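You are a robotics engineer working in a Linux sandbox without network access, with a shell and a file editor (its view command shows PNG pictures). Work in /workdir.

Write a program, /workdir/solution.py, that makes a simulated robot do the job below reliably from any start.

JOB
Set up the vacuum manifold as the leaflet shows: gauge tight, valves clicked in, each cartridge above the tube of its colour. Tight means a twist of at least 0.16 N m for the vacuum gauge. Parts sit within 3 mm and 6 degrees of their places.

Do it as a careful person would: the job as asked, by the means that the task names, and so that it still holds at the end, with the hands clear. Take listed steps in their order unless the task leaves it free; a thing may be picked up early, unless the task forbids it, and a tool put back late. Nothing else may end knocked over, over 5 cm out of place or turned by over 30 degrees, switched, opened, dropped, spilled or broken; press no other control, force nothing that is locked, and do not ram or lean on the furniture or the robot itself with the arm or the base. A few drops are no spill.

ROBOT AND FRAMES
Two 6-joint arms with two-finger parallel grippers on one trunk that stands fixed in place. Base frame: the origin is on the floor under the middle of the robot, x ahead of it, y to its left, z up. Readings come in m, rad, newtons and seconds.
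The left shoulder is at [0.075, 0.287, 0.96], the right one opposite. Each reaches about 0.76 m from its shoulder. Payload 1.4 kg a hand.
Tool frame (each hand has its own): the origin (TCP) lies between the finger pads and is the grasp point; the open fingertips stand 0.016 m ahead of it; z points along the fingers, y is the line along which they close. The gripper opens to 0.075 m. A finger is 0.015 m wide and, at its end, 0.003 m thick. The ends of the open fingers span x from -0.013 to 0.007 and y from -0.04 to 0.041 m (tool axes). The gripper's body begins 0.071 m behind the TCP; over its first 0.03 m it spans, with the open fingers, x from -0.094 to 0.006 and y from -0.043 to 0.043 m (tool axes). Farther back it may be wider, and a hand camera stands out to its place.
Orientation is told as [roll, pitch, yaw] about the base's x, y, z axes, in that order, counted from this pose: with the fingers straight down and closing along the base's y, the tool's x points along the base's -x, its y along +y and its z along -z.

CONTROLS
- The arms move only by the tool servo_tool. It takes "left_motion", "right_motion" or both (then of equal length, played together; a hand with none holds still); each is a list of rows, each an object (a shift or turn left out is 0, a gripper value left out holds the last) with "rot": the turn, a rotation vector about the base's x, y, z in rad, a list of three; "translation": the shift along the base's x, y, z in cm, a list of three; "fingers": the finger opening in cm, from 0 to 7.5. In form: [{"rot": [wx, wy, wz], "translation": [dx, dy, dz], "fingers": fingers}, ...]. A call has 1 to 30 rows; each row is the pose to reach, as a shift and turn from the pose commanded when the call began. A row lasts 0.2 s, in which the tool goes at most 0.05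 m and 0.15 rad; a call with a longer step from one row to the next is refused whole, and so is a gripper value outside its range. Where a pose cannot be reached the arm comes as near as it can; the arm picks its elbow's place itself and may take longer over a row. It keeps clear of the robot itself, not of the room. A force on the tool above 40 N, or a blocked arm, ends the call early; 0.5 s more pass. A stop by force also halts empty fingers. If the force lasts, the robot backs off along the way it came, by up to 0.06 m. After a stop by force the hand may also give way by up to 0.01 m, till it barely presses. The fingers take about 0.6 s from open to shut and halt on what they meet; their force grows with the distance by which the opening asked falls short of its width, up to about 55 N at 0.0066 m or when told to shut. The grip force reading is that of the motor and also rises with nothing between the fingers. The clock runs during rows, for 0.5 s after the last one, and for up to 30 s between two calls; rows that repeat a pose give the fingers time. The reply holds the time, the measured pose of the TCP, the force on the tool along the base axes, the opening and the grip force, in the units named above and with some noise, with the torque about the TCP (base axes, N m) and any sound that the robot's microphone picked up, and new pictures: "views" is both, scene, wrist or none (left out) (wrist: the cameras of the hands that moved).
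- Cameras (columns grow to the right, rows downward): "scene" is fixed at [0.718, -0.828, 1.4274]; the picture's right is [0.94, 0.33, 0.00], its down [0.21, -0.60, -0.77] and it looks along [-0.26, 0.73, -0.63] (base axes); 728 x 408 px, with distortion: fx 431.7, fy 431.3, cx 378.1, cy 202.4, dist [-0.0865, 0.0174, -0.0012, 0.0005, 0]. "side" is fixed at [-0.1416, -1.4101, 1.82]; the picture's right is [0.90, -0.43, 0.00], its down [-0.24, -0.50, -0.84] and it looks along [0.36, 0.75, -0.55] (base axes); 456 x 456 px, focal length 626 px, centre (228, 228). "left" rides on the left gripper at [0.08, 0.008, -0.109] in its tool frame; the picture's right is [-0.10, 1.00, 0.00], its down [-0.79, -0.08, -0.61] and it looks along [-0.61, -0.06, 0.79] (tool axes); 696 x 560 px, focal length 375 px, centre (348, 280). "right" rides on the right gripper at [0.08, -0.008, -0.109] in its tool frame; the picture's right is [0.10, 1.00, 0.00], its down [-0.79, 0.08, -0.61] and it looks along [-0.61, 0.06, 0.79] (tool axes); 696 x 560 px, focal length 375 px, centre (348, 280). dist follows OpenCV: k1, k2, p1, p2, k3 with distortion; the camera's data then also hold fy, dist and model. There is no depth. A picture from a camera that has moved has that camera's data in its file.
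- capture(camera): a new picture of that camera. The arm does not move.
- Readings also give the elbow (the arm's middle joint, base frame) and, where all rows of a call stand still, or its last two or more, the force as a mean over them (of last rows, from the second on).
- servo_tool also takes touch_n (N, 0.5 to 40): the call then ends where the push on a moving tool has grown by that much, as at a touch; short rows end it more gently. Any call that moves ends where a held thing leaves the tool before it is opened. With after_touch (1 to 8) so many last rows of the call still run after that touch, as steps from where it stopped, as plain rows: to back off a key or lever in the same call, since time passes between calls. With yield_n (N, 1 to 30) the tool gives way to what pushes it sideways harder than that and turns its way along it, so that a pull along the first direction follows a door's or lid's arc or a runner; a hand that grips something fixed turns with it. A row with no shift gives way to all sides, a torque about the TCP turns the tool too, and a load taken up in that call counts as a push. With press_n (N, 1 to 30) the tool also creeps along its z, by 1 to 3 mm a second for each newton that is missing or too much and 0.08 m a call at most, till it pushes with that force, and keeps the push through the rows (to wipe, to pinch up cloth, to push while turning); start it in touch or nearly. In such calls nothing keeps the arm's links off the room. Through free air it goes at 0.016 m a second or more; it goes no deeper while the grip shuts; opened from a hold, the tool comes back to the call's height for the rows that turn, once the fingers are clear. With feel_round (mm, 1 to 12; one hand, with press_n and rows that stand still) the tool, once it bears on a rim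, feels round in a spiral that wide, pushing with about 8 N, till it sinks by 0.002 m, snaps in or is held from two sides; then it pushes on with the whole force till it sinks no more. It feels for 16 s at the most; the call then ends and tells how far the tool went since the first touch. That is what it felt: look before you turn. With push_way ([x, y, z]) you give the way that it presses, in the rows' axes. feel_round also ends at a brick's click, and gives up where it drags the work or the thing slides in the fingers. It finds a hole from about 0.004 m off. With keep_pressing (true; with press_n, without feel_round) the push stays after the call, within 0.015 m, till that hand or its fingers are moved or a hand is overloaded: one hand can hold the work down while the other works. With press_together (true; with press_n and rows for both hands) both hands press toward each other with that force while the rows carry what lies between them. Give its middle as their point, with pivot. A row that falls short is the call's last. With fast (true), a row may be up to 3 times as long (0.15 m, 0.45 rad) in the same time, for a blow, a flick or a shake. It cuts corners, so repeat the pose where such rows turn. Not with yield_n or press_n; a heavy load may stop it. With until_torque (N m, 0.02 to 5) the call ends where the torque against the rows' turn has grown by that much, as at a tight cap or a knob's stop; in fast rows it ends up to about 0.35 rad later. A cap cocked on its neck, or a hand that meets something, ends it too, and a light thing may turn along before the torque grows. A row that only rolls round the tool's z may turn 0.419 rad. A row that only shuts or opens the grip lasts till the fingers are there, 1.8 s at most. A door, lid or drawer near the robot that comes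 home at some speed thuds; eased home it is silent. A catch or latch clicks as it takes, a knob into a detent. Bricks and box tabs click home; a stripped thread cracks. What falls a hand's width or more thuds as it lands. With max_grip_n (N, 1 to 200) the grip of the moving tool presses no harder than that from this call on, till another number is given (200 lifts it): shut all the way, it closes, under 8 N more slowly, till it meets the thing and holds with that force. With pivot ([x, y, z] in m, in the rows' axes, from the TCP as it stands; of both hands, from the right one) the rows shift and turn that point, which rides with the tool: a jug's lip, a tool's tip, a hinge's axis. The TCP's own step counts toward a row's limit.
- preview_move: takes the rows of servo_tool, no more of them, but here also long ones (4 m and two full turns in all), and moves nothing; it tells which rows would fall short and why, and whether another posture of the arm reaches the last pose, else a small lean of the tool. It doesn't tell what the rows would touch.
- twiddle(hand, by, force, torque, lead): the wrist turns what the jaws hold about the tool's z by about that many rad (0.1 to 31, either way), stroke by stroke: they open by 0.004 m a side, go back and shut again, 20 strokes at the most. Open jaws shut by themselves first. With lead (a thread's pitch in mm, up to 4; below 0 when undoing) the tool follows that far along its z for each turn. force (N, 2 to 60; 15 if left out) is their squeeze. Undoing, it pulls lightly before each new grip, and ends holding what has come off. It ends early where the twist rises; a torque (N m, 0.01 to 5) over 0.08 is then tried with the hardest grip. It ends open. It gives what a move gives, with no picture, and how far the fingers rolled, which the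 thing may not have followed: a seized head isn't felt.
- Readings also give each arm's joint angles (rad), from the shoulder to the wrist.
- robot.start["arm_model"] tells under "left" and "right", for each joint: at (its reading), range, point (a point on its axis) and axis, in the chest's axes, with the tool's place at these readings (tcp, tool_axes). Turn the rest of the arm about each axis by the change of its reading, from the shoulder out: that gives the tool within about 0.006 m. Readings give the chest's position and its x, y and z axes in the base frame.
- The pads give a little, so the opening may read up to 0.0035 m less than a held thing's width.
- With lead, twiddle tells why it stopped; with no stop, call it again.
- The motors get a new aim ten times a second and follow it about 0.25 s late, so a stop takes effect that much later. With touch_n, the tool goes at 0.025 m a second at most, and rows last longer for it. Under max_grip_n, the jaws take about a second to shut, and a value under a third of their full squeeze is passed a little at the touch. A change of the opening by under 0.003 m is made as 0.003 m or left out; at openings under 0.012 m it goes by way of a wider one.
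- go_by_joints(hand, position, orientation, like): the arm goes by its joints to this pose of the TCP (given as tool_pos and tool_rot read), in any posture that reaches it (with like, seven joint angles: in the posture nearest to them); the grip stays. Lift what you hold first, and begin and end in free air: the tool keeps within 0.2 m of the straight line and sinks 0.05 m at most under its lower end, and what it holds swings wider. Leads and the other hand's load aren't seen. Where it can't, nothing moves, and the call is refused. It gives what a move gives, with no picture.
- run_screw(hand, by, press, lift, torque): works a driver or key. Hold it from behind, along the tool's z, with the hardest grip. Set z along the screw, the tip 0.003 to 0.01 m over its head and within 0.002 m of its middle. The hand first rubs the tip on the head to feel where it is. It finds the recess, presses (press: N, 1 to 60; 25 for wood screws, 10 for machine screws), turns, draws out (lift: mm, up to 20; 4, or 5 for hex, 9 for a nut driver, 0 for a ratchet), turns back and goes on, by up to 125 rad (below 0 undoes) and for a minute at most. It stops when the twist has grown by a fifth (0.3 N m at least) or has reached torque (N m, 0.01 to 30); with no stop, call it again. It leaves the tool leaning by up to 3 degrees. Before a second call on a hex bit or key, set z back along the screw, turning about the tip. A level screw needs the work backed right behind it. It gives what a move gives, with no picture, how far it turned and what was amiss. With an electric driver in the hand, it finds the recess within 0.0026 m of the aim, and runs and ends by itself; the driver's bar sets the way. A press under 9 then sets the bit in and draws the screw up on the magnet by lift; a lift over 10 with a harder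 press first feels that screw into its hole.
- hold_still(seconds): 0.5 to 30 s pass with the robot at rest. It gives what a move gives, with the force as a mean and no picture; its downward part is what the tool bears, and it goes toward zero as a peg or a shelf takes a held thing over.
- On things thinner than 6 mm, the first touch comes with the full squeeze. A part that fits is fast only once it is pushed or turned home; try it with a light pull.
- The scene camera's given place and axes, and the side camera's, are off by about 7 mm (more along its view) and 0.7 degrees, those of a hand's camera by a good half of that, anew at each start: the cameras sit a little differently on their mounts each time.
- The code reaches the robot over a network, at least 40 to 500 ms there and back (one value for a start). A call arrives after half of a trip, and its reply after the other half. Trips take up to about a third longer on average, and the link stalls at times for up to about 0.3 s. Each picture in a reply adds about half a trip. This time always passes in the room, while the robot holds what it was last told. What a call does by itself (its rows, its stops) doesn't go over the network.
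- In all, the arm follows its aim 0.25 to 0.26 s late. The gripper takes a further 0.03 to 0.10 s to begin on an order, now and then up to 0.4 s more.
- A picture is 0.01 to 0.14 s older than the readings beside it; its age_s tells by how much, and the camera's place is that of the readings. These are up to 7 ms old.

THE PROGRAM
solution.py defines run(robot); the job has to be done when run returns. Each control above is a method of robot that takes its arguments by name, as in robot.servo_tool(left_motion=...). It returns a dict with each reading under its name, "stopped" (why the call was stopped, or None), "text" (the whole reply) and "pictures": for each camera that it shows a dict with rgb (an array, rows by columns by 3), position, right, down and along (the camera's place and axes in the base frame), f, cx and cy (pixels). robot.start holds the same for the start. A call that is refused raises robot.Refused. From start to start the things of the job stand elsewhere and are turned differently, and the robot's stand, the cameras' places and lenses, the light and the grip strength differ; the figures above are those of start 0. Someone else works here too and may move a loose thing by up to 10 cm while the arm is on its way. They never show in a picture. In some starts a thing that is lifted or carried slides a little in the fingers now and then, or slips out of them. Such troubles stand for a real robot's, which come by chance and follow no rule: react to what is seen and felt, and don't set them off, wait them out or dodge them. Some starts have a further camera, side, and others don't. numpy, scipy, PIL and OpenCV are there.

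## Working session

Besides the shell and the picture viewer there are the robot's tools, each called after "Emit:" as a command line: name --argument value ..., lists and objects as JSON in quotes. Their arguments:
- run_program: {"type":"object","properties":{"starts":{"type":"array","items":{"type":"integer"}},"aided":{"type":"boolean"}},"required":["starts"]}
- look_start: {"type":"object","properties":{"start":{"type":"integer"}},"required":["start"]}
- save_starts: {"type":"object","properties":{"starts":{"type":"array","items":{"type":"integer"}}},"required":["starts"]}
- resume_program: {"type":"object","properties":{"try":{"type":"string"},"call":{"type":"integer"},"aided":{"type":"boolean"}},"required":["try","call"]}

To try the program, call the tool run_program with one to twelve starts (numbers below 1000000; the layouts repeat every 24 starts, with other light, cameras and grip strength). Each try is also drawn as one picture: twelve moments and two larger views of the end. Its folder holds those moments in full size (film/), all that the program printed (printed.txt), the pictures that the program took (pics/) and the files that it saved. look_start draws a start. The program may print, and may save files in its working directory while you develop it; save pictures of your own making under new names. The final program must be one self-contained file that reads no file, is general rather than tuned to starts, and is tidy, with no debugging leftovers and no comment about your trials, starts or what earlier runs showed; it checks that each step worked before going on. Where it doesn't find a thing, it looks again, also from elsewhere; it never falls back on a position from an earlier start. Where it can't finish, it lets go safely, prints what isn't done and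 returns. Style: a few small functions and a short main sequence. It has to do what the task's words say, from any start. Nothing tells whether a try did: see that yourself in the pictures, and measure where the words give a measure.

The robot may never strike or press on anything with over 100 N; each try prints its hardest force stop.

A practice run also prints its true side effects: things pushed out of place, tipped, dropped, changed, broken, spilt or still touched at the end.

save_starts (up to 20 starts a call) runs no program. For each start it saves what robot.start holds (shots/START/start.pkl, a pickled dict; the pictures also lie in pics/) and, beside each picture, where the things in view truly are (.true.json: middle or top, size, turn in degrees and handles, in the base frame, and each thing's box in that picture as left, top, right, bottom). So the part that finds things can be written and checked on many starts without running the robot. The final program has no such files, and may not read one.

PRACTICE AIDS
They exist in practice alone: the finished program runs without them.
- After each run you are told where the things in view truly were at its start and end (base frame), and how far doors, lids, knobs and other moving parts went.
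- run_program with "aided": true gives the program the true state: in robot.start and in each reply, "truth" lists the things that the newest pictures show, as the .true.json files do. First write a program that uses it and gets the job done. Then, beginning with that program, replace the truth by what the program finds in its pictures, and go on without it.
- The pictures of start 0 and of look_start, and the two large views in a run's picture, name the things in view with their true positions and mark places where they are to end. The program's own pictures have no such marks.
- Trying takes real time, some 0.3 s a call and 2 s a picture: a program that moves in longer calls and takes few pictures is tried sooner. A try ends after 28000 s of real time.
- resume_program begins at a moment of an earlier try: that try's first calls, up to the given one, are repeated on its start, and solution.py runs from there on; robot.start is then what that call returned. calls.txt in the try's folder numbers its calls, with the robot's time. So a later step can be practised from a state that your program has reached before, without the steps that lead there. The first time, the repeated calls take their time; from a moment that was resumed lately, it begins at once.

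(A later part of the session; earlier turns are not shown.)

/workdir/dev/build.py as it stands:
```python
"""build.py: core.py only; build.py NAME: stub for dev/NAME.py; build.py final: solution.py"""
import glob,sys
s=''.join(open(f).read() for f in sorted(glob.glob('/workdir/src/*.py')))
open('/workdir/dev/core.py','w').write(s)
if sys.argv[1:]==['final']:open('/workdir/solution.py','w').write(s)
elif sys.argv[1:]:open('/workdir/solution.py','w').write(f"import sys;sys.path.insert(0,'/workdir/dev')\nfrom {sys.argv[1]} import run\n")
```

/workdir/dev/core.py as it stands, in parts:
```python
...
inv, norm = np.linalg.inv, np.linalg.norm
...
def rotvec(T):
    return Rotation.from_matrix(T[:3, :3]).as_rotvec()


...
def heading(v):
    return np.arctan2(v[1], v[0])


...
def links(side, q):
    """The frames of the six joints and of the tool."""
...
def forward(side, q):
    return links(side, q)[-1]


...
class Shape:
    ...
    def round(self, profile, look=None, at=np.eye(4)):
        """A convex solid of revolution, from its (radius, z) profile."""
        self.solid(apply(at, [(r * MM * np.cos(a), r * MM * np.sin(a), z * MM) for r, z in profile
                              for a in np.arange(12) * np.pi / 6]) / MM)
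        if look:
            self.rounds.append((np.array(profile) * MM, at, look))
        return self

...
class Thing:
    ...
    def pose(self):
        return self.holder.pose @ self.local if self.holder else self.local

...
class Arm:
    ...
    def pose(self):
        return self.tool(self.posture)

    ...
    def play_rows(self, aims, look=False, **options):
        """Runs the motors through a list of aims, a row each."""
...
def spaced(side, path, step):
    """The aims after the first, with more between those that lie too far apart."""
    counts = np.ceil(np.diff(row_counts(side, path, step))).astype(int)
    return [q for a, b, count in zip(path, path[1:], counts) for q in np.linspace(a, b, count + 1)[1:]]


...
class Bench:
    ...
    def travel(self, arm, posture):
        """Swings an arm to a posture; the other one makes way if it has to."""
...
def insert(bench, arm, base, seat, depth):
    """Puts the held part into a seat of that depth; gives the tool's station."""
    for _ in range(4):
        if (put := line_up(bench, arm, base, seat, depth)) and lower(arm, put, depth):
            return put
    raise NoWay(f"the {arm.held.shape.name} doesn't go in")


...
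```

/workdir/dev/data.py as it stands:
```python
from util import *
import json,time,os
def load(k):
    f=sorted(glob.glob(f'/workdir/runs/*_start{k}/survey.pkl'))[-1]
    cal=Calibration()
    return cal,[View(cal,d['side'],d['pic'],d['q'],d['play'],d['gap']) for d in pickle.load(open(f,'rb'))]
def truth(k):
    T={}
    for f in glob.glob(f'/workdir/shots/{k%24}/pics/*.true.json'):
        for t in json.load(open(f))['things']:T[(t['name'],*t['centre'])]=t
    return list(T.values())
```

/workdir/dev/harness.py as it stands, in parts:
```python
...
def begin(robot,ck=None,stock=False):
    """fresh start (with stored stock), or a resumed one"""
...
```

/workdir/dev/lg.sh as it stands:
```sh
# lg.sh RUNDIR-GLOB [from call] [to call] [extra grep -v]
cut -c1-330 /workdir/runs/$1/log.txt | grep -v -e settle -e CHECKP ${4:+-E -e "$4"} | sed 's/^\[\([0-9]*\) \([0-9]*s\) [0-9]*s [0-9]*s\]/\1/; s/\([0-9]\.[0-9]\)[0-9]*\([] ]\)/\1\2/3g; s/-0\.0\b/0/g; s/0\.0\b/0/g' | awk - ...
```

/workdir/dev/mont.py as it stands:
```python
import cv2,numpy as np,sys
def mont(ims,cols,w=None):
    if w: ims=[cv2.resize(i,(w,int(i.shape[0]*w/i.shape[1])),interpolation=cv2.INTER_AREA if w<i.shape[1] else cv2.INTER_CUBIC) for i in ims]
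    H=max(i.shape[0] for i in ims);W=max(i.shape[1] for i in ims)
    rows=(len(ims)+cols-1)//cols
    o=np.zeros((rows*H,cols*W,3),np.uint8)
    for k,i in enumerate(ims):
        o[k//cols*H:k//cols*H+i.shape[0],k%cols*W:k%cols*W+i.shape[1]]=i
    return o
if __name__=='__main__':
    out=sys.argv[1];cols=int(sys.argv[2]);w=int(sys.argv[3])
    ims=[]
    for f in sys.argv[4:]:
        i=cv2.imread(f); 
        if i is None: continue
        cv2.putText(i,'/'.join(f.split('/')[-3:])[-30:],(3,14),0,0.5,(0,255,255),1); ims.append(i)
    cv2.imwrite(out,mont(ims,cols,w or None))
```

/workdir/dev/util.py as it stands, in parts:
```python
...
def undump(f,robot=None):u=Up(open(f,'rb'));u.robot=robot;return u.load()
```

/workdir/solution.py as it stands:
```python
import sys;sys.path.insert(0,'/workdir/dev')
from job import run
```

View /workdir/v/a.png

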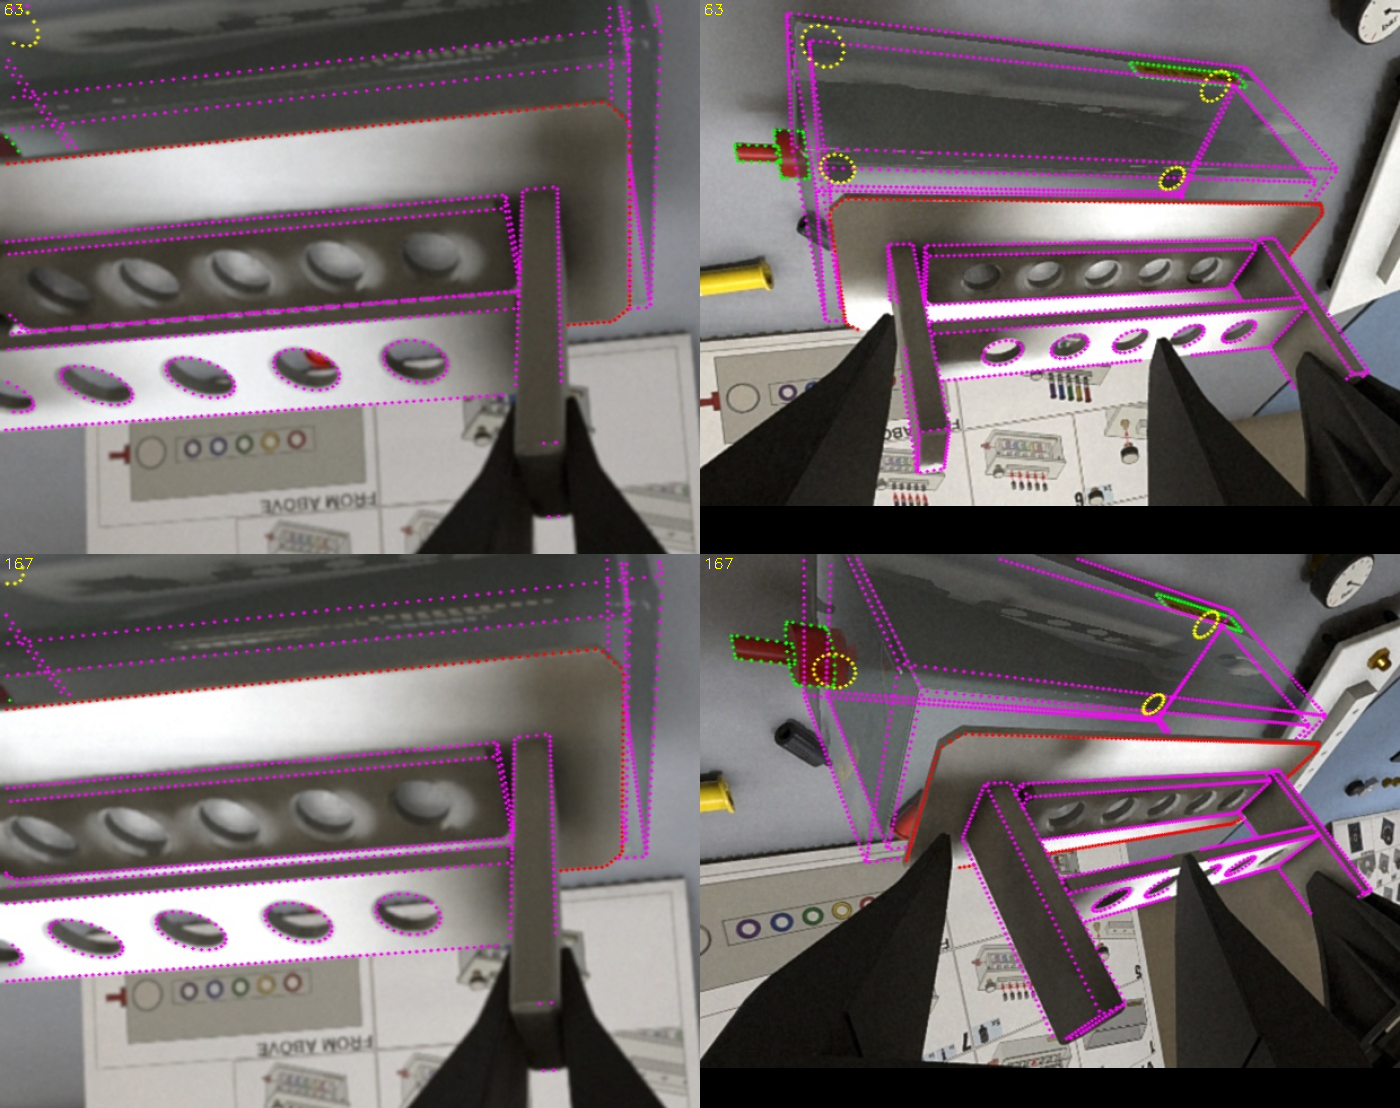

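```bash
cd /workdir; python3 - <<'E'
import sys;sys.path.insert(0,'/workdir/dev')
from data import *
for t in truth(2):
    if any(k in t['name'] for k in ('tank','rack','chamber','glass','cover','stand')): print(t)
print({t['name'] for t in truth(2)})
for n in (52,58,63,98,134,167):
    b,arm,views,things,tr=undump('/workdir/runs/031_start2/fit%04d.pkl'%n)
    print(n,[(t['name'],t['centre'],t['yaw'],t['tilt']) for t in tr if any(k in t['name'] for k in ('tank','rack','chamber','glass'))])
    print('   ',[(t.shape.name,t.centre,round(np.degrees(heading(t.pose[:3,0])),2)) for t in b.things if t.shape in (TANK,RACK)])
E
tail -5 runs/031_start2/calls.txt
```

```text
{'name': 'collection rack', 'centre': [0.343, 0.085, 0.786], 'size': [0.241, 0.076, 0.092], 'yaw': -86.0, 'tilt': 0, 'foot_top_z': [0.74, 0.832], 'box': [242, 146, 468, 260]}
{'name': 'manifold cover', 'centre': [0.495, 0.45, 0.765], 'size': [0.27, 0.105, 0.051], 'yaw': -152.0, 'tilt': 0, 'foot_top_z': [0.74, 0.791], 'box': [590, 202, 696, 381]}
{'vacuum gauge', 'manifold cover', 'collection tube', 'collection rack', 'sorbent cartridge', 'flow valve'}
52 [('collection rack', [0.343, 0.085, 0.786], -86.0, 0)]
    [('rack', array([0.3322, 0.0709, 0.7861]), np.float64(-88.73)), ('tank', array([0.4493, 0.0645, 0.7942]), np.float64(-93.17))]
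58 [('collection rack', [0.343, 0.086, 0.809], -85.0, 0)]
    [('rack', array([0.3368, 0.0673, 0.8113]), np.float64(91.3)), ('tank', array([0.4493, 0.0645, 0.7942]), np.float64(-93.17))]
63 [('collection rack', [0.46, 0.1, 0.907], -90.0, 1)]
    [('rack', array([0.4496, 0.0772, 0.9084]), np.float64(86.51)), ('tank', array([0.4493, 0.0645, 0.7942]), np.float64(-93.17))]
98 [('collection rack', [0.459, 0.1, 0.909], -91.0, 1)]
    [('rack', array([0.4497, 0.0771, 0.9079]), np.float64(86.41)), ('tank', array([0.4496, 0.0642, 0.7941]), np.float64(-93.26))]
134 [('collection rack', [0.458, 0.098, 0.908], -90.0, 2)]
    [('rack', array([0.4498, 0.0777, 0.908 ]), np.float64(86.63)), ('tank', array([0.449 , 0.064 , 0.7941]), np.float64(-93.37))]
167 [('collection rack', [0.458, 0.098, 0.907], -90.0, 2)]
    [('rack', array([0.4492, 0.0779, 0.9068]), np.float64(86.7)), ('tank', array([0.4484, 0.0638, 0.7941]), np.float64(-93.42))]
187 635.8 s servo_tool
188 637.5 s servo_tool
189 639.1 s servo_tool
190 647.4 s servo_tool
191 651.6 s servo_tool
```

View /workdir/runs/031_start2/film.png

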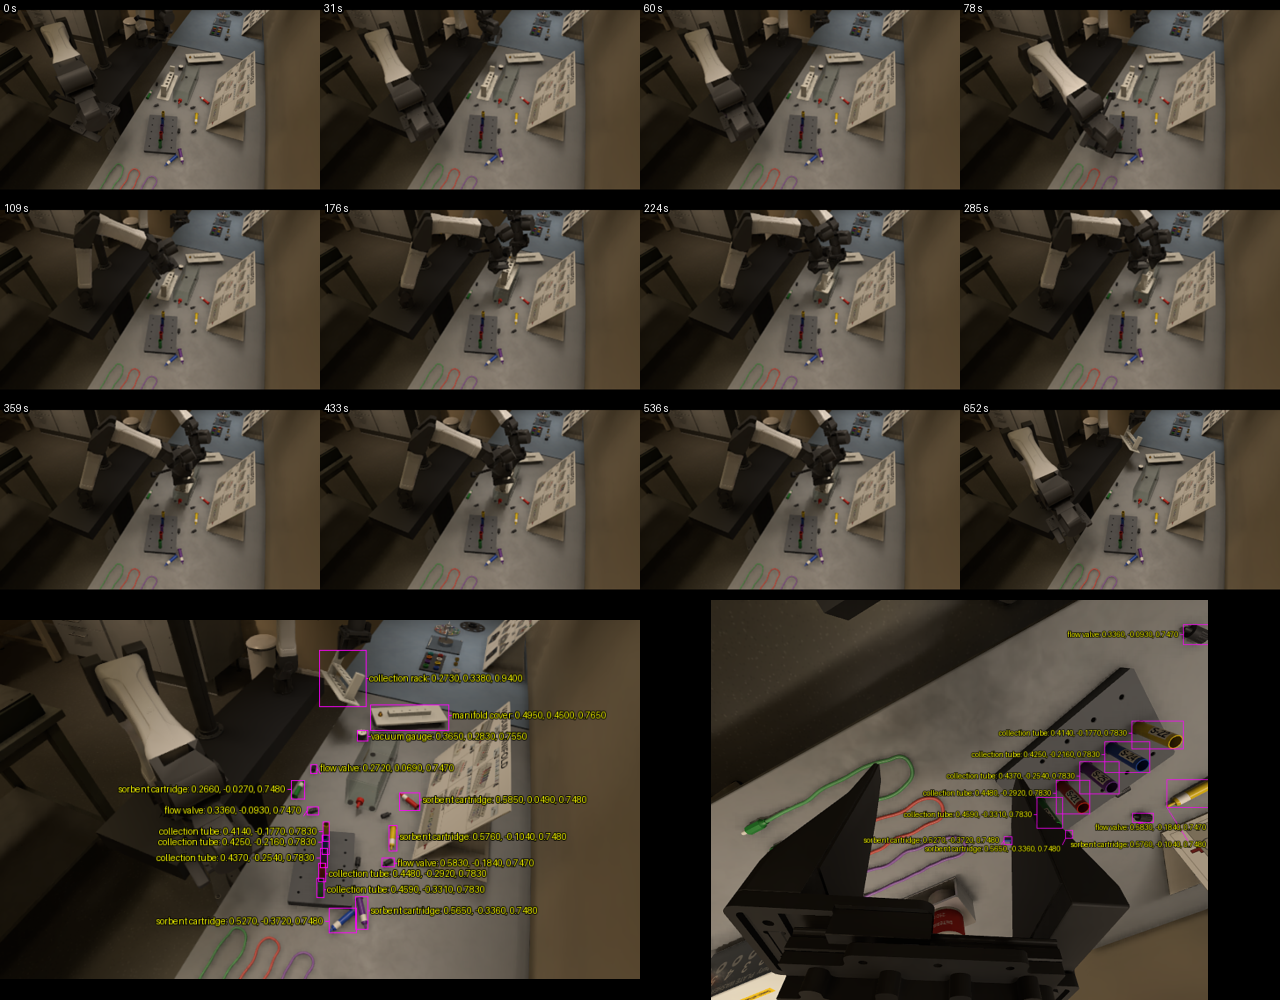

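```bash
cd /workdir; ls runs/031_start2/film; python3 - <<'E'
import cv2,glob,sys
sys.path.insert(0,'/workdir/dev')
from mont import mont
F=sorted(glob.glob('/workdir/runs/031_start2/film/*'))
ims=[]
for f in F[5:11]:
    i=cv2.imread(f);h,w=i.shape[:2];print(i.shape)
    c=i[int(h*.15):int(h*.65),int(w*.42):int(w*.72)]
    ims.append(cv2.convertScaleAbs(cv2.resize(c,None,fx=520/c.shape[1],fy=520/c.shape[1],interpolation=cv2.INTER_CUBIC),alpha=1.8))
cv2.imwrite('/workdir/v/a.png',mont(ims,3))
E
for s in 1 4 7; do bash dev/lg.sh 031_start$s 51 100 | cut -c1-150 | head -24; done
```

```text
00_0s.png
01_31s.png
02_60s.png
03_78s.png
04_109s.png
05_176s.png
06_224s.png
07_285s.png
08_359s.png
09_433s.png
10_536s.png
11_652s.png
(400, 640, 3)
(400, 640, 3)
(400, 640, 3)
(400, 640, 3)
(400, 640, 3)
(400, 640, 3)
52 spot 0.84 770 [1.8 -2.3 -0] [0 0 0]
56 grip 9.5 [0.514 0.8 -0.3]
58 in hand 9.5 0.82 757 [-0.6 0.1 0.7] [-0.1 -1.1 -0.1]
64 line up 0.83 (0.64) [0.2 0.7 1.7] [0 0 0] vs plan [-0.2 0 -0.1]
68   lowered 0.089 False [0.1 0.1 97.3] [-0.2 -0.5 0]
69   lowered 0.089 True [0.3 0.9 97.1] [0.1 -0.7 -0.2]
71   lowered 0.089 False [0.6 -0.5 88.8] [0 0 -0.1]
73   lowered -0.001 False [1.3 -1.8 0.8] [-0.1 0 -0.1]
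78 seated rack True 0.8 1532 [-0.204 0.2 -0.1] [0.9 0.1 0]
78 plan tank left 0.49 [0 -43.5 88] 0 0.23
81 spot 0.4 449 [1.1 -3.2 -0] [0 0 0.2]
81 TROUBLE Astray the tank isn't where it was @ spot<approach<grasp<draw_near<assemble<persist
52 spot 0.76 770 [1.6 -1.2 -0] [0 0 0]
55 grip 9.7 [-0.277 0.3 0]
57 in hand 9.7 0.8 862 [-1.7 0.4 1] [-0.3 -1.4 -0.1]
62 line up 0.82 (0.66) [-0.397 0.8 0.6] [0.2 0 -0.1] vs plan [0 0 0]
64   lowered 0.089 False [-2.1 -0 96.3] [-0.1 -0.1 -0.2]
65   lowered 0.089 True [-2.6 0.1 94.4] [0.2 0 -0.2]
67   lowered 0.089 False [1.9 -3.4 94.4] [-0.9 -0.2 -0.2]
68   lowered 0.089 True [1.9 -2 91.9] [-0.8 0 0]
70   lowered -0.001 False [5.4 -12.3 34.3] [-5.8 -0.3 1.9]
71   lowered -0.001 True [5.3 -11.7 29] [-5.4 -0 2]
73   lowered 0.089 False [1.5 -1.7 94.1] [-0.8 -0.3 0]
74   lowered 0.089 True [1.2 -2.4 91.3] [-0.9 -0.3 0]
76   lowered -0.001 False [5.4 -13.2 35.3] [-6.2 -0.6 1.7]
77   lowered -0.001 True [5 -12.5 30.6] [-5.8 -0.4 1.8]
79   lowered 0.089 False [1.3 -4.3 93] [-0.9 -0.5 0]
80   lowered 0.089 True [0.1 -3.3 90.8] [-0.7 -0.1 0.3]
82   lowered -0.001 False [6.2 -14.9 35.9] [-6.3 -0.9 1.7]
83   lowered -0.001 True [5.3 -14.3 29.6] [-5.8 -0.7 1.8]
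85   lowered 0.089 False [1.8 -4.3 93.4] [-0.7 -0.4 0.1]
86   lowered 0.089 True [0.9 -4.3 91.3] [-0.6 -0.1 0.1]
88   lowered -0.001 False [6.3 -15.4 35.7] [-6.1 -0.8 1.9]
89   lowered -0.001 True [5.9 -14.7 30.8] [-5.6 -0.5 2]
94 line up 0.8 (0.57) [-1.6 1.4 3.1] [0.4 0.4 -0.4] vs plan [-0.5 -0.2 -0.5]
97 line up 0.81 (0.59) [-1.2 1 1] [0.2 0.1 0] vs plan [-0.9 -0.3 -0.5]
52 spot 0.8 840 [1.5 -0.1 -0] [0 0 0.1]
57 grip 9.6 [0.312 -0.1 -0.8]
59 in hand 9.6 0.79 839 [-0.4 0 -0.6] [-0 -1 -0.1]
64 line up 0.81 (0.58) [0.2 0.5 1.9] [0 -0.1 -0.1] vs plan [-0.7 0 0]
68   lowered 0.089 False [0.4 -0.7 89.1] [-0.1 0 0]
70   lowered -0.001 False [2.6 0.2 1.4] [-0.3 -0.3 0]
71   lowered -0.001 True [2.2 0.9 0.4] [0.1 -0.3 0]
76 seated rack True 0.83 1579 [-1 1.5 0.3] [0.8 0 -0.1]
76 plan valve left 2.43 [0 0 21] 1.15 0.92
79 spot 0.96 67 [-0.707 -0.7 0] [0 0 0]
82 grip 13.2 [0.07 0.2 0.2]
84 in hand 13.2 0.96 76 [0 -0.1 -0.1] [0 0.8 0]
90 set down valve [0.388 0.362 0.7]
90 plan valve right 1.99 [0 0 21] 1.65 0.23
92 spot 0.89 68 [-0.139 0.9 0] [-0 -0 -0.6]
95 grip 13.3 [-1.5 0.1 -0.9]
97 in hand 13.3 0.79 66 [-2 0.5 1.4] [-0.4 -2 0.2]
```

View /workdir/v/a.png

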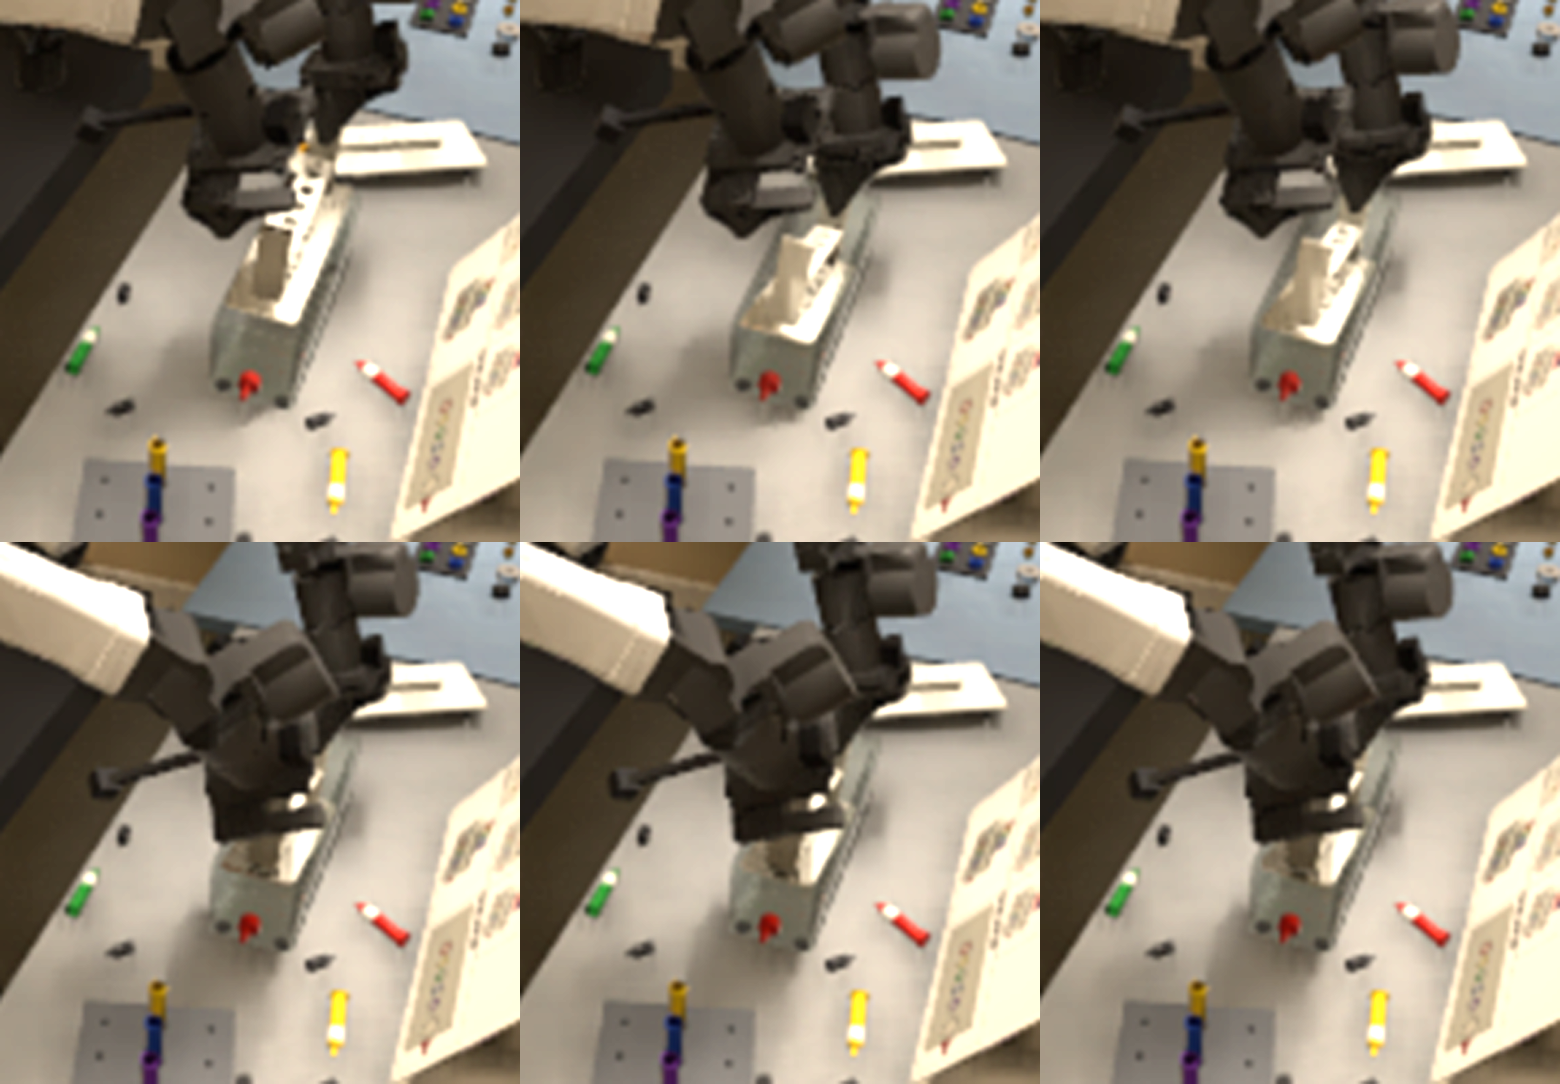

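```bash
cd /workdir; bash dev/lg.sh 031_start1 100 900 "found|grip|plan |in hand" | cut -c1-170 | head -190
```

```text
124 stock 21 missing ()
126 spot 0.44 623 [2.2 2.6 -0] [0 0 -0.1]
130 slid [-52.2 -2.6 0] [-45.5 -4 -0.1] [-0.2 -0.6 -0.4]
137 inspect [0.413 0.006] -89.5 ((rack 0.8 1337) (tank 0.6 1513))
139 spot 0.89 65 [1.3 -3.2 -0] [-0 0 1.4]
152   lowered 0.039 False [-0.1 -0.6 38] [0 0.1 0]
153   lowered -0.001 False [0.648 -0.5 -0.1] [0 0.3 0]
158 seated red tube True 0.68 92 [0.032 0 -0.1] [-0.7 0 0]
160 spot 0.8 71 [-0.2 1.3 -0] [0 0 0.9]
173   lowered 0.039 False [-0.2 -0.4 39.1] [0 0 -0.1]
174   lowered -0.001 False [0.499 0 0.9] [-0.1 -0.1 0]
179 seated yellow tube True 0.81 96 [-0.119 0.1 0.1] [-0.1 0.2 -0]
181 spot 0.65 66 [-0.7 -2.4 0] [0 0 -0.4]
194   lowered 0.039 False [0.3 -0.3 37.9] [-0.1 0 0]
195   lowered -0.001 False [1.3 -0.6 -0.2] [0 -0.1 -0.1]
200 seated green tube True 0.38 103 [-0.188 0.1 0.1] [-0.1 0.2 0]
202 spot 0.65 71 [-3 1.4 -0] [0 0 -0.4]
220   lowered 0.039 False [-0.1 1.5 39.2] [0 -0.2 0.3]
221   lowered -0.001 False [0.69 0.4 -0.9] [0.1 0 0.1]
226 seated blue tube True 0.36 85 [0.291 0.8 0.3] [-0.1 -0.1 0]
228 spot 0.64 65 [1.4 -2.2 -0] [0 0 0]
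241   lowered 0.039 False [-0.8 0 39.3] [-0.1 -0.1 0.2]
242   lowered -0.001 False [0.529 0 0.6] [0 -0.2 0]
247 seated purple tube True 0.35 96 [0.248 0.4 -0.1] [0 0 -0]
249 spot 0.79 451 [1.7 1.2 -0] [0 0 0]
264   lowered 0.017 False [0.9 0.1 18.5] [-0.1 0 0]
265   lowered -0.001 False [1.2 -0.7 1.1] [-0.2 -0.1 0]
266   lowered -0.001 True [1.6 -0.4 1.3] [-0.1 -0.1 0]
271 seated cover True 0.77 854 [0.747 0.8 0.5] [0.4 -0.3 -0.2]
274 spot 0.64 149 [1.5 0.3 0] [0 0 0]
290   lowered -0.001 False [0 1.6 3.1] [0 -0.5 0]
291 stroke 29 14
301 twist 0 [0.06 0.02] [0 0] 34.9 [-0.1 0.6 1.7]
306 twist 0.45 [0.06 0] [0 0] 34.7 [-0.5 0.1 0.7]
311 twist 0.89 [0.06 0] [0 0] 34.7 [-0.7 -0.2 0.9]
316 twist 1.34 [0.06 0] [0 0] 34.7 [-1.2 1 -0.6]
321 twist 1.78 [0.06 0] [0 0] 34.6 [0.1 -0.6 0.8]
326 twist 2.23 [0.06 0] [0 0] 34.6 [-0.7 -0.2 0.5]
331 twist 2.67 [0.06 0] [0.6 0.4] 34.7 [-0.2 0.1 0.6]
338 seated gauge True 0.78 155 [0.142 0.1 -0.5] [0 -0.1 0]
340 spot 1 33 [1.2 -1.1 -0] [-0 0 0.8]
355   lowered -0.001 False [-0.2 0.4 2.3] [0 -0.6 0]
356   lowered -0.001 True [-0.2 -0.6 1.4] [-0.4 -0.4 -0.1]
361 seated valve False 1 85 [-0.1 0.1 1.6] [0 0 0]
365 spot 1 44 [-0.1 -2.1 0] [-0 0 -0]
369   press 25
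370    heard: snap
370 pressed True [-1 0.7 0.2] 12.2
375 seated valve True 1 44 [0.371 0.299 0] [0.2 -0.2 0]
377 spot 0.98 48 [1 -1.1 0] [0 0 -0.2]
423 stock 18 missing ()
425 spot 1 48 [0.7 2.2 0] [-0 -0 -0.5]
481 stock 23 missing ()
483 spot 0.91 33 [0.6 -1.4 0] [0 0 -0.7]
531 stock 19 missing ()
533 spot 0.9 60 [1.4 0.4 -0] [0 0 0.1]
586 stock 21 missing ()
589 spot 0.89 50 [1.4 -1.2 0] [0 -0 1.2]
606   lowered -0.001 False [1.8 -0.6 13.2] [0.5 -2.2 -0.2]
607   lowered -0.001 True [1.7 -0.8 12.7] [0.6 -2 -0.2]
609   lowered -0.001 False [3.3 -1.1 13] [0.5 -2.3 -0.2]
610   lowered -0.001 True [3.3 -1.5 12.2] [0.7 -2.3 -0.3]
612   lowered -0.001 False [2.2 0 13.2] [0.5 -2.3 -0.2]
613   lowered -0.001 True [2 -0.3 12.6] [0.6 -2.2 -0.2]
615   lowered -0.001 False [0.7 0.6 13] [1 -2.2 -0.1]
616   lowered -0.001 True [0.4 0.3 12.4] [0.8 -2.1 -0.1]
618   lowered -0.001 False [1.3 -1.7 13.1] [0.6 -2.1 -0.1]
619   lowered -0.001 True [1.4 -2 12.1] [1 -2.4 -0.2]
634   lowered -0.001 False [0.8 0.5 2.4] [0.2 -0.6 0]
635   lowered -0.001 True [1.8 1.6 2.3] [0.2 -0.6 0.3]
640 seated valve False 1 56 [-0.2 0.5 1] [0.1 0 -0]
642 spot 1 44 [1.3 0.6 -0] [0 0 0]
646   press 25
647    heard: snap
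647 pressed True [-0.7 -0.7 -1.6] 12.8
652 seated valve True 1 59 [-0.488 0.149 0.1] [0 -0.4 0]
654 spot 0.97 56 [-1.6 -2 -0] [0 0 0.1]
661 TROUBLE NoWay the right arm can't reach that far @ reach<glide<let_go<grasp<take<fetch<mount<assemble<persist
662 STOP stopped in row 9 (right hand): the force on the tool passed its limit at 40 N (the readings are from after the stop); the commanded pose is now the measured one
662 TROUBLE Astray the right arm was stopped: stopped in row 9 (right hand): the force on the tool passed its limit at 40 N (the readings are from after the stop); the co
706 stock 21 missing ()
708 spot 0.92 58 [-0 -1.6 -0] [0 0 -0.5]
722   lowered -0.001 False [-0.3 1.6 1.3] [0.3 -0.5 0.1]
723   lowered -0.001 True [-0.473 0.8 0.6] [0.1 -0.4 0]
728 seated valve False 1 67 [0.281 -0.144 0.8] [-0.2 -0.1 0]
731 spot 1 44 [1 -1.7 0] [-0.001 0 0]
737   press 25
738    heard: snap
738 pressed True [-0.6 0.3 -3.1] 12.6
743 seated valve True 1 45 [0.42 0.32 -0.1] [0.1 -0.3 -0]
745 spot 1 43 [-0.1 -1.1 -0] [0 0 -0.8]
762   lowered -0.001 False [0.4 -0.3 2] [-0.3 -0.6 0]
763   lowered -0.001 True [0.3 -0.3 1.8] [-0.2 -0.5 -0.1]
764   press 25
765    heard: snap
765 pressed True [-0.99 0.254 0.6] 12.2
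770 seated valve True 1 67 [0.112 0.214 0] [0.2 0 0]
773 spot 0.95 65 [3.6 0.8 -0] [0 0 0]
789   lowered -0.001 False [4.5 3.3 8.5] [0.8 -1.7 -0.5]
790   lowered -0.001 True [4.7 2.8 8.2] [0.9 -1.7 -0.4]
792   lowered -0.001 False [6.3 4 8.6] [1.2 -1.7 -0.3]
793   lowered -0.001 True [5.7 4.5 8.2] [1.3 -1.7 -0.5]
795   lowered -0.001 False [4 5.1 8.3] [1 -1.8 -0.5]
796   lowered -0.001 True [5 3.7 7.9] [0.7 -1.7 -0.7]
798   lowered -0.001 False [1.9 1.3 7.9] [0.6 -1.7 -0.7]
799   lowered -0.001 True [-0.27 0 0.6] [-0.2 -0.6 -0.1]
804 seated valve False 0.96 83 [-0.1 0.5 1.1] [-0.2 0 0]
806 spot 0.95 44 [1.3 0.3 0] [0 0 0]
812   press 25
813    heard: snap
813 pressed True [-1 1.3 -3] 12.4
818 seated valve True 1 76 [-0.552 0.551 -0.1] [-0.1 0.3 -0]
820 spot 0.87 123 [1.1 -0.5 -0] [-0 0 0]
839   lowered -0.001 False [0.215 0.2 0.6] [-0.1 -0.3 0]
839   press 8
845 seated red cartridge True 0.66 264 [-0.247 0 0] [-0.4 0 0]
847 spot 0.79 169 [0.767 -0.3 0] [-0 -0 -0.3]
854 STOP stopped in row 9 (right hand): the held thing left the tool; the commanded pose is now the measured one
854 TROUBLE Astray the yellow cartridge has slipped out of the hand @ play_rows<follow<travel<line_up<insert<mount<assemble<persist
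899 stock 21 missing ()
```

```bash
cd /workdir; bash dev/lg.sh 031_start1 900 2000 "found|grip|plan " | cut -c1-190 | head -120; grep -n -E "^\[(37[5-9]|38[0-9]|42[4-9]|43[0-9]|65[3-9]|66[0-2]) " runs/031_start1/log.txt | cut -c1-200
```

```text
901 spot 0.89 164 [1.2 -0.3 -0] [0 0 0.5]
906 in hand 13.9 0.84 196 [0.1 -0.5 -1.6] [0.3 2.6 -0.4]
916   lowered -0.001 False [0.8 1.4 10.2] [0.7 -1.6 -0.8]
917   lowered -0.001 True [-0.1 1.6 9.4] [0.2 -1.4 -0.5]
919   lowered -0.001 False [0.8 1.2 9.6] [0.1 -1.4 -0.5]
920   lowered -0.001 True [0.5 1.4 9.2] [-0 -1.4 -0.4]
922   lowered -0.001 False [1.1 2 10] [0.4 -1.7 -0.6]
923   lowered -0.001 True [0.2 2.2 9.1] [0.3 -1.5 -0.7]
925   lowered -0.001 False [1.4 -0 0.6] [0.3 -0.3 -0.1]
925   press 8
931 seated yellow cartridge True 0.69 204 [0.533 0 0] [-0.5 -0.1 0]
933 spot 0.8 103 [0.64 0.5 0] [0 0 -0.1]
939 in hand 13.1 0.77 88 [0.9 0.8 -0.3] [-0.3 -0.6 -0.6]
954   lowered -0.001 False [1.7 2.4 10.2] [2.1 -0.7 0]
955   lowered -0.001 True [2.3 2.2 9.5] [2.1 -0.5 0]
957   lowered -0.001 False [3.2 -0.9 0.2] [0.4 -0.2 0]
957   press 8
963 seated green cartridge True 0.48 209 [0.211 0.4 -0.3] [-0.2 -0.3 0]
966 spot 0.77 157 [-0 1.8 0] [0 0 -0.1]
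971 in hand 13.9 0.5 166 [-2.3 0.3 5.3] [-0.2 -0.1 0.8]
981   lowered -0.001 False [1.3 -0.8 -0.6] [0 -0.1 0]
981   press 8
987 seated blue cartridge True 0.66 251 [-0.251 0.3 0] [-0.3 0.3 -0]
989 spot 0.64 167 [-0.275 -0.4 0] [-0 0 -0.6]
996 in hand 13.1 0.71 187 [2.5 -0.6 -5.1] [0.3 5.2 -0.2]
996 TROUBLE NoWay the purple cartridge lies badly in the hand @ line_up<insert<mount<assemble<persist
1003 set down purple cartridge [0.465 -0.455 0.7]
1005 spot 0.86 170 [6.1 -2.4 -0] [0 0 1]
1012 in hand 13.9 0.57 214 [-0.2 -0 -2.3] [0 2.8 0.1]
1012 TROUBLE NoWay the purple cartridge lies badly in the hand @ line_up<insert<mount<assemble<persist
1019 set down purple cartridge [0.415 -0.454 0.7]
1021 spot 0.79 164 [0.524 -0.5 0] [0 0 0.1]
1026 in hand 14 0.62 207 [-0.1 0 -1.9] [0 1.2 0.4]
1033   lowered -0.001 False [0.1 1.3 0.1] [-0.1 -0.5 0.1]
1033   press 8
1039 seated purple cartridge True 0.69 250 [0.246 0.1 -0.4] [-0.4 -0.2 0]
1043 inspect [0.413 0.005] -89.5 ((cover 0.7 692) (rack 0.3 51) (tank 0.5 183) (gauge 0.9 173) (red tub 0 0) (yellow  0 0) (green t 0 0) (blue tu 0 0) (purple  0 0) (red car 0.6 276) (yellow
1045 spot 0.63 81 [0.8 2.5 -0] [-0 -0 2.2]
1051 slid [37.6 -2 0] [6.5 1.1 2.3] [1.7 5.5 -1.1]
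1058 inspect [0.416 0.007] -87.5 ((cover 0.2 718) (rack 0.1 76) (tank 0.1 210) (gauge 0.1 196) (red tub 0 0) (yellow  0 0) (green t 0 0) (blue tu 0 0) (purple  0 0) (red car 0.4 247) (yellow
1058 TROUBLE Astray the tank isn't where it was @ inspect<slide<push_back<persist
1099 stock 19 missing ()
1101 spot 1 47 [4.4 -0 0] [0 -0 -0.746]
1107 slid [35.8 1 0] [23 -1.5 0.7] [0.3 3.4 -0.1]
1114 inspect [0.444 0.008] -90.9 ((cover 0.8 687) (rack 0.5 168) (tank 0.5 397) (gauge 0.9 154) (red tub 0 0) (yellow  0 0) (green t 0 0) (blue tu 0 0) (purple  0 0) (red car 0.7 147) (yello
1116 END ()
166:[375 961s 1754s 154s] seated valve True 1 44 [0.371 0.299 -0.071] [0.225 -0.264 0]
167:[375 961s 1754s 154s] CHECKPOINT mount valve
168:[375 961s 1755s 155s] plan valve right 4.07 [0 0 21] 0.62 1.64
169:[377 965s 1761s 155s] spot 0.98 48 [1 -1.1 0] [0 -0.001 -0.293]
170:[379 967s 1763s 155s]   settle [-19.3 -32.7 49.1]
171:[380 967s 1764s 155s]   settle [-19.3 -32.7 49.1]
172:[381 968s 1765s 155s]   settle [-19.3 -32.7 49.1]
173:[382 971s 1768s 155s] grip 0 [-19.3 -32.7 48.8]
174:[385 976s 1774s 155s] TROUBLE Astray the grip on the valve failed @ grasp<take<fetch<mount<assemble<persist
178:[425 1083s 1913s 172s] spot 1 48 [0.7 2.2 0] [-0 -0 -0.511]
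179:[427 1088s 1918s 172s]   settle [8.4 -16.5 25.1]
180:[428 1091s 1921s 172s]   settle [3.4 -8.7 14]
181:[429 1094s 1925s 172s]   settle [0.4 -5 7.6]
182:[430 1096s 1928s 172s] grip 0 [3.2 -6.1 10.2]
183:[433 1100s 1932s 172s] TROUBLE Astray the grip on the valve failed @ grasp<take<fetch<mount<assemble<persist
247:[654 1656s 2797s 236s] spot 0.97 56 [-1.6 -2 -0] [-0.001 -0.001 0.157]
248:[656 1661s 2800s 236s]   settle [7.5 -31 48.7]
249:[657 1665s 2803s 236s]   settle [5.4 -22.4 61.3]
250:[658 1666s 2804s 236s]   settle [3.8 -17.3 62.8]
251:[659 1668s 2805s 236s] grip 0 [4 -17 62.8]
252:[661 1673s 2809s 236s] TROUBLE NoWay the right arm can't reach that far @ reach<glide<let_go<grasp<take<fetch<mount<assemble<persist
253:[661 1673s 2809s 236s] CHECKPOINT mount valve
254:[661 1673s 2813s 240s] plan valve right 6.95 [0 0 21] 1.15 5.02
255:[662 1679s 2819s 240s] STOP stopped in row 9 (right hand): the force on the tool passed its limit at 40 N (the readings are from after the stop); the commanded pose is now the measured one
256:[662 1679s 2819s 240s] TROUBLE Astray the right arm was stopped: stopped in row 9 (right hand): the force on the tool passed its limit at 40 N (the readings are from after the stop); the commanded
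```

```bash
cd /workdir/dev; cat > t.py <<'E'
from data import *
for n in (377,425,483,533,589,654,708):
    b,arm,views,things,tr=undump('/workdir/runs/031_start1/fit%04d.pkl'%n)
    F=links(arm.side,arm.q)
    print(n,arm.side,arm.q,arm.pose[:3,3],arm.pose[:3,2],'wrist',F[3][:3,3],F[4][:3,3],'aim-q',(arm.aim-arm.q).round(3))
E
OMP_NUM_THREADS=1 python3 t.py; ls /workdir/runs/031_start1/pics | sed -n 100,110p
```

```text
377 right [ 0.0038 -0.0844  2.721   0.0702  1.4984 -0.1098] [ 0.2885 -0.2879  0.8052] [ 0.4776  0.0966 -0.8733] wrist [ 0.2288 -0.2994  1.0377] [ 0.26   -0.2992  0.9706] aim-q [ 0.111 -0.007  0.14  -0.238  0.    -0.008]
425 right [-0.3435  0.1043  2.536   0.0022  1.9579  0.346 ] [ 0.3189 -0.4443  0.8148] [ 0.3536 -0.4993 -0.791 ] wrist [ 0.2651 -0.3734  1.0365] [ 0.2985 -0.3853  0.9716] aim-q [-0.018  0.025  0.084 -0.105 -0.097  0.059]
483 right [-0.0388  1.0436  0.9414  1.1635  0.9132 -1.6821] [ 0.5583 -0.2466  0.8173] [ 0.0604  0.6276 -0.7762] wrist [ 0.5562 -0.3193  1.0492] [ 0.5557 -0.3192  0.9752] aim-q [ 0.042  0.177 -0.273  0.155  0.067  0.107]
533 right [-0.4254  1.2966  0.4285  1.5495  1.4097  0.7401] [ 0.5016 -0.4371  0.8222] [ 0.0096  0.1992 -0.9799] wrist [ 0.5386 -0.5168  1.0531] [ 0.5297 -0.5128  0.9798] aim-q [-0.023 -0.094  0.3   -0.209 -0.098  0.09 ]
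589 left [1.1878 0.9982 1.1171 0.463  1.8133 0.5879] [ 0.2871 -0.229   0.7958] [ 0.4332 -0.3796 -0.8174] wrist [ 0.2403 -0.1476  1.0275] [ 0.2551 -0.1842  0.9649] aim-q [ 0.001  0.004  0.006 -0.017  0.008 -0.008]
654 right [-0.5579 -0.0631  2.75   -0.2985  1.3574 -0.3559] [ 0.3213 -0.4435  0.8349] [ 0.7292 -0.1679 -0.6634] wrist [ 0.1999 -0.3873  1.0297] [ 0.2428 -0.4141  0.9757] aim-q [ 0.434  0.287 -0.008 -0.061  0.914  1.11 ]
708 right [-0.4507  1.0476  1.0163  1.152   1.3003  0.9669] [ 0.4982 -0.4223  0.8048] [ 0.1117  0.2745 -0.9551] wrist [ 0.5037 -0.5147  1.0288] [ 0.4987 -0.5123  0.955 ] aim-q [-0.004  0.027 -0.037  0.025  0.005  0.004]
1047_left.png
104_left.json
104_left.png
1054_right.json
1054_right.png
1055_left.json
1055_left.png
1057_right.json
1057_right.png
1064_right.json
1064_right.png
```

```bash
cd /workdir/dev; cat > expJ.py <<'E'
from harness import *
def row(side,a,q):
    s=forward(side,a);T=forward(side,q);return {"translation":(100*(T-s)[:3,3]).tolist(),"rot":rotvec(T@inv(s)).tolist(),"fingers":7.5}
def run(robot):
    b=begin(robot,stock=True);arm=b.arms[1];r=arm.robot
    for q in ([0.115,-0.09,2.86,-0.17,1.5,-0.118],[0.0038,-0.0844,2.721,0.0702,1.4984,-0.1098],[-0.124,0.224,2.742,-0.36,2.27,0.75],[-0.5,-0.09,2.86,-0.17,1.5,-0.118],[-1.2,-0.09,2.86,-0.17,1.5,-0.118]):
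        p=r.preview_move(right_motion=[row('right',arm.aim,np.array(q))]);print(q,{k:v for k,v in p.items() if k!='pictures'})
    b.travel(arm,np.array([-0.0,-0.2,2.6,0.1,1.5,-0.1]))
    goal=np.array([0.115,-0.19,2.86,-0.17,1.5,-0.118])
    for q in np.linspace(arm.aim,goal,6)[1:]:
        arm.play_rows(spaced('right',[arm.aim,q],.03));print(arm.aim-arm.q,arm.reply['text'],[k for k in arm.reply])
    arm.play_rows(spaced('right',[arm.aim,np.array([-0.0,-0.2,2.6,0.1,1.5,-0.1])],.03));print(arm.aim-arm.q,arm.reply['text'])
E
python3 build.py expJ
```

```text
(no output)
```

Emit:
run_program --starts '[1]' --aided true

```text
start 1: the program ran to its end; ended at 8 s after 12 calls; force stops 0; side effects: none; picture: runs/032_start1/film.png
truly, at the start (base frame, m): collection rack middle [0.326, 0.049, 0.786], turned -83.0 degrees; manifold cover middle [0.531, 0.324, 0.765], turned -78.0 degrees; collection tube middle [0.445, -0.34, 0.783], turned -90.0 degrees; sorbent cartridge middle [0.333, -0.296, 0.748], turned 92.0 degrees; collection tube middle [0.445, -0.22, 0.783], turned -90.0 degrees; sorbent cartridge middle [0.341, -0.399, 0.748], turned -180.0 degrees; collection tube middle [0.445, -0.38, 0.783], turned -90.0 degrees; sorbent cartridge middle [0.385, -0.432, 0.748], turned -74.0 degrees; collection tube middle [0.445, -0.26, 0.783], turned -90.0 degrees; sorbent cartridge middle [0.337, -0.193, 0.748], turned 149.0 degrees; collection tube middle [0.445, -0.3, 0.783], turned -90.0 degrees; sorbent cartridge middle [0.539, -0.252, 0.748], turned 155.0 degrees; vacuum gauge middle [0.309, 0.282, 0.755], turned 52.0 degrees; flow valve middle [0.324, -0.257, 0.747], turned 0.0 degrees; flow valve middle [0.47, -0.436, 0.747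], turned -118.0 degrees; flow valve middle [0.34, -0.459, 0.747], turned -138.0 degrees
truly, at the end (base frame, m): collection rack middle [0.326, 0.049, 0.786], turned -83.0 degrees; manifold cover middle [0.531, 0.324, 0.765], turned -78.0 degrees; collection tube middle [0.445, -0.34, 0.783], turned -90.0 degrees; sorbent cartridge middle [0.333, -0.296, 0.748], turned 92.0 degrees; collection tube middle [0.445, -0.22, 0.783], turned -90.0 degrees; sorbent cartridge middle [0.341, -0.399, 0.748], turned -180.0 degrees; collection tube middle [0.445, -0.38, 0.783], turned -90.0 degrees; sorbent cartridge middle [0.385, -0.432, 0.748], turned -74.0 degrees; collection tube middle [0.445, -0.26, 0.783], turned -90.0 degrees; sorbent cartridge middle [0.337, -0.193, 0.748], turned 149.0 degrees; collection tube middle [0.445, -0.3, 0.783], turned -90.0 degrees; sorbent cartridge middle [0.539, -0.252, 0.748], turned 155.0 degrees; vacuum gauge middle [0.309, 0.282, 0.755], turned 52.0 degrees; flow valve middle [0.324, -0.257, 0.747], turned 0.0 degrees; flow valve middle [0.47, -0.436, 0.747], turned -118.0 degrees; flow valve middle [0.34, -0.459, 0.747], turned -138.0 degrees
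p_force', 'right_joint angles', 'right_elbow', 'right hand out of reach, approached as far as the arm can', "right joints allow a turn about the tool's z of", 'chest position', 'chest axes', 'truth', 'pictures']
[ 0.0441 -0.0004  0.0826 -0.0979 -0.0066 -0.0049] t: 7.2
left_tool_pos: [0.2685, 0.0519, 0.9949]
left_tool_rot: [0.0, -0.005, -0.003]
left_ft_force: [0.5, 0.1, 0.4]
left_wrist_torque: [0.01, 0.02, 0.03]
left_finger_gap: 0.0751
left_grasp_force: 0.1
left_joint angles: [0.778, 0.316, 0.0, 1.396, 1.424, 1.574, 0.775]
left_elbow: [0.1329, 0.228, 1.2111]
right_tool_pos: [0.3144, -0.2762, 0.8221]
right_tool_rot: [-0.017, -0.628, 0.21]
right_ft_force: [0.5, 0.2, 0.5]
right_wrist_torque: [-0.03, 0.05, -0.01]
right_finger_gap: 0.0751
right_grasp_force: 0.0
right_joint angles: [0.072, -0.188, 0.0, 2.777, -0.073, 1.506, -0.113]
right_elbow: [0.0311, -0.3021, 1.219]
right hand out of reach, approached as far as the arm can: row 1 (row 1: the arm would meet the robot's body; short by 0.013 m and 0.035 rad)
right joints allow a turn about the tool's z of: [0.0, -2.094]
chest position: [0.0001, 0.0, 0.96]
chest axes: [[1.0, 0.0, 0.0], [0.0, 1.0, 0.0], [0.0, 0.0, 1.0]] ['stopped', 'text', 't', 'left_tool_pos', 'left_tool_rot', 'left_ft_force', 'left_wrist_torque', 'left_finger_gap', 'left_grasp_force', 'left_joint angles', 'left_elbow', 'right_tool_pos', 'right_tool_rot', 'right_ft_force', 'right_wrist_torque', 'right_finger_gap', 'right_grasp_force', 'right_joint angles', 'right_elbow', 'right hand out of reach, approached as far as the arm can', "right joints allow a turn about the tool's z of", 'chest position', 'chest axes', 'truth', 'pictures']
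[ 0.0208 -0.0251  0.0704 -0.0574 -0.0079 -0.011 ] t: 8.4
left_tool_pos: [0.2685, 0.0518, 0.9949]
left_tool_rot: [0.0, -0.005, -0.003]
left_ft_force: [-0.4, 0.1, 0.2]
left_wrist_torque: [0.03, -0.01, 0.0]
left_finger_gap: 0.0751
left_grasp_force: 0.1
left_joint angles: [0.778, 0.316, 0.0, 1.396, 1.424, 1.574, 0.775]
left_elbow: [0.1329, 0.228, 1.2111]
right_tool_pos: [0.356, -0.2996, 0.8695]
right_tool_rot: [-0.003, -0.632, 0.091]
right_ft_force: [1.3, -0.1, 0.9]
right_wrist_torque: [-0.02, -0.02, 0.02]
right_finger_gap: 0.0751
right_grasp_force: 0.1
right_joint angles: [-0.021, -0.175, 0.0, 2.529, 0.157, 1.508, -0.089]
right_elbow: [0.034, -0.2989, 1.2201]
right joints allow a turn about the tool's z of: [2.269, -2.094]
chest position: [0.0001, 0.0, 0.96]
chest axes: [[1.0, 0.0, 0.0], [0.0, 1.0, 0.0], [0.0, 0.0, 1.0]]
```

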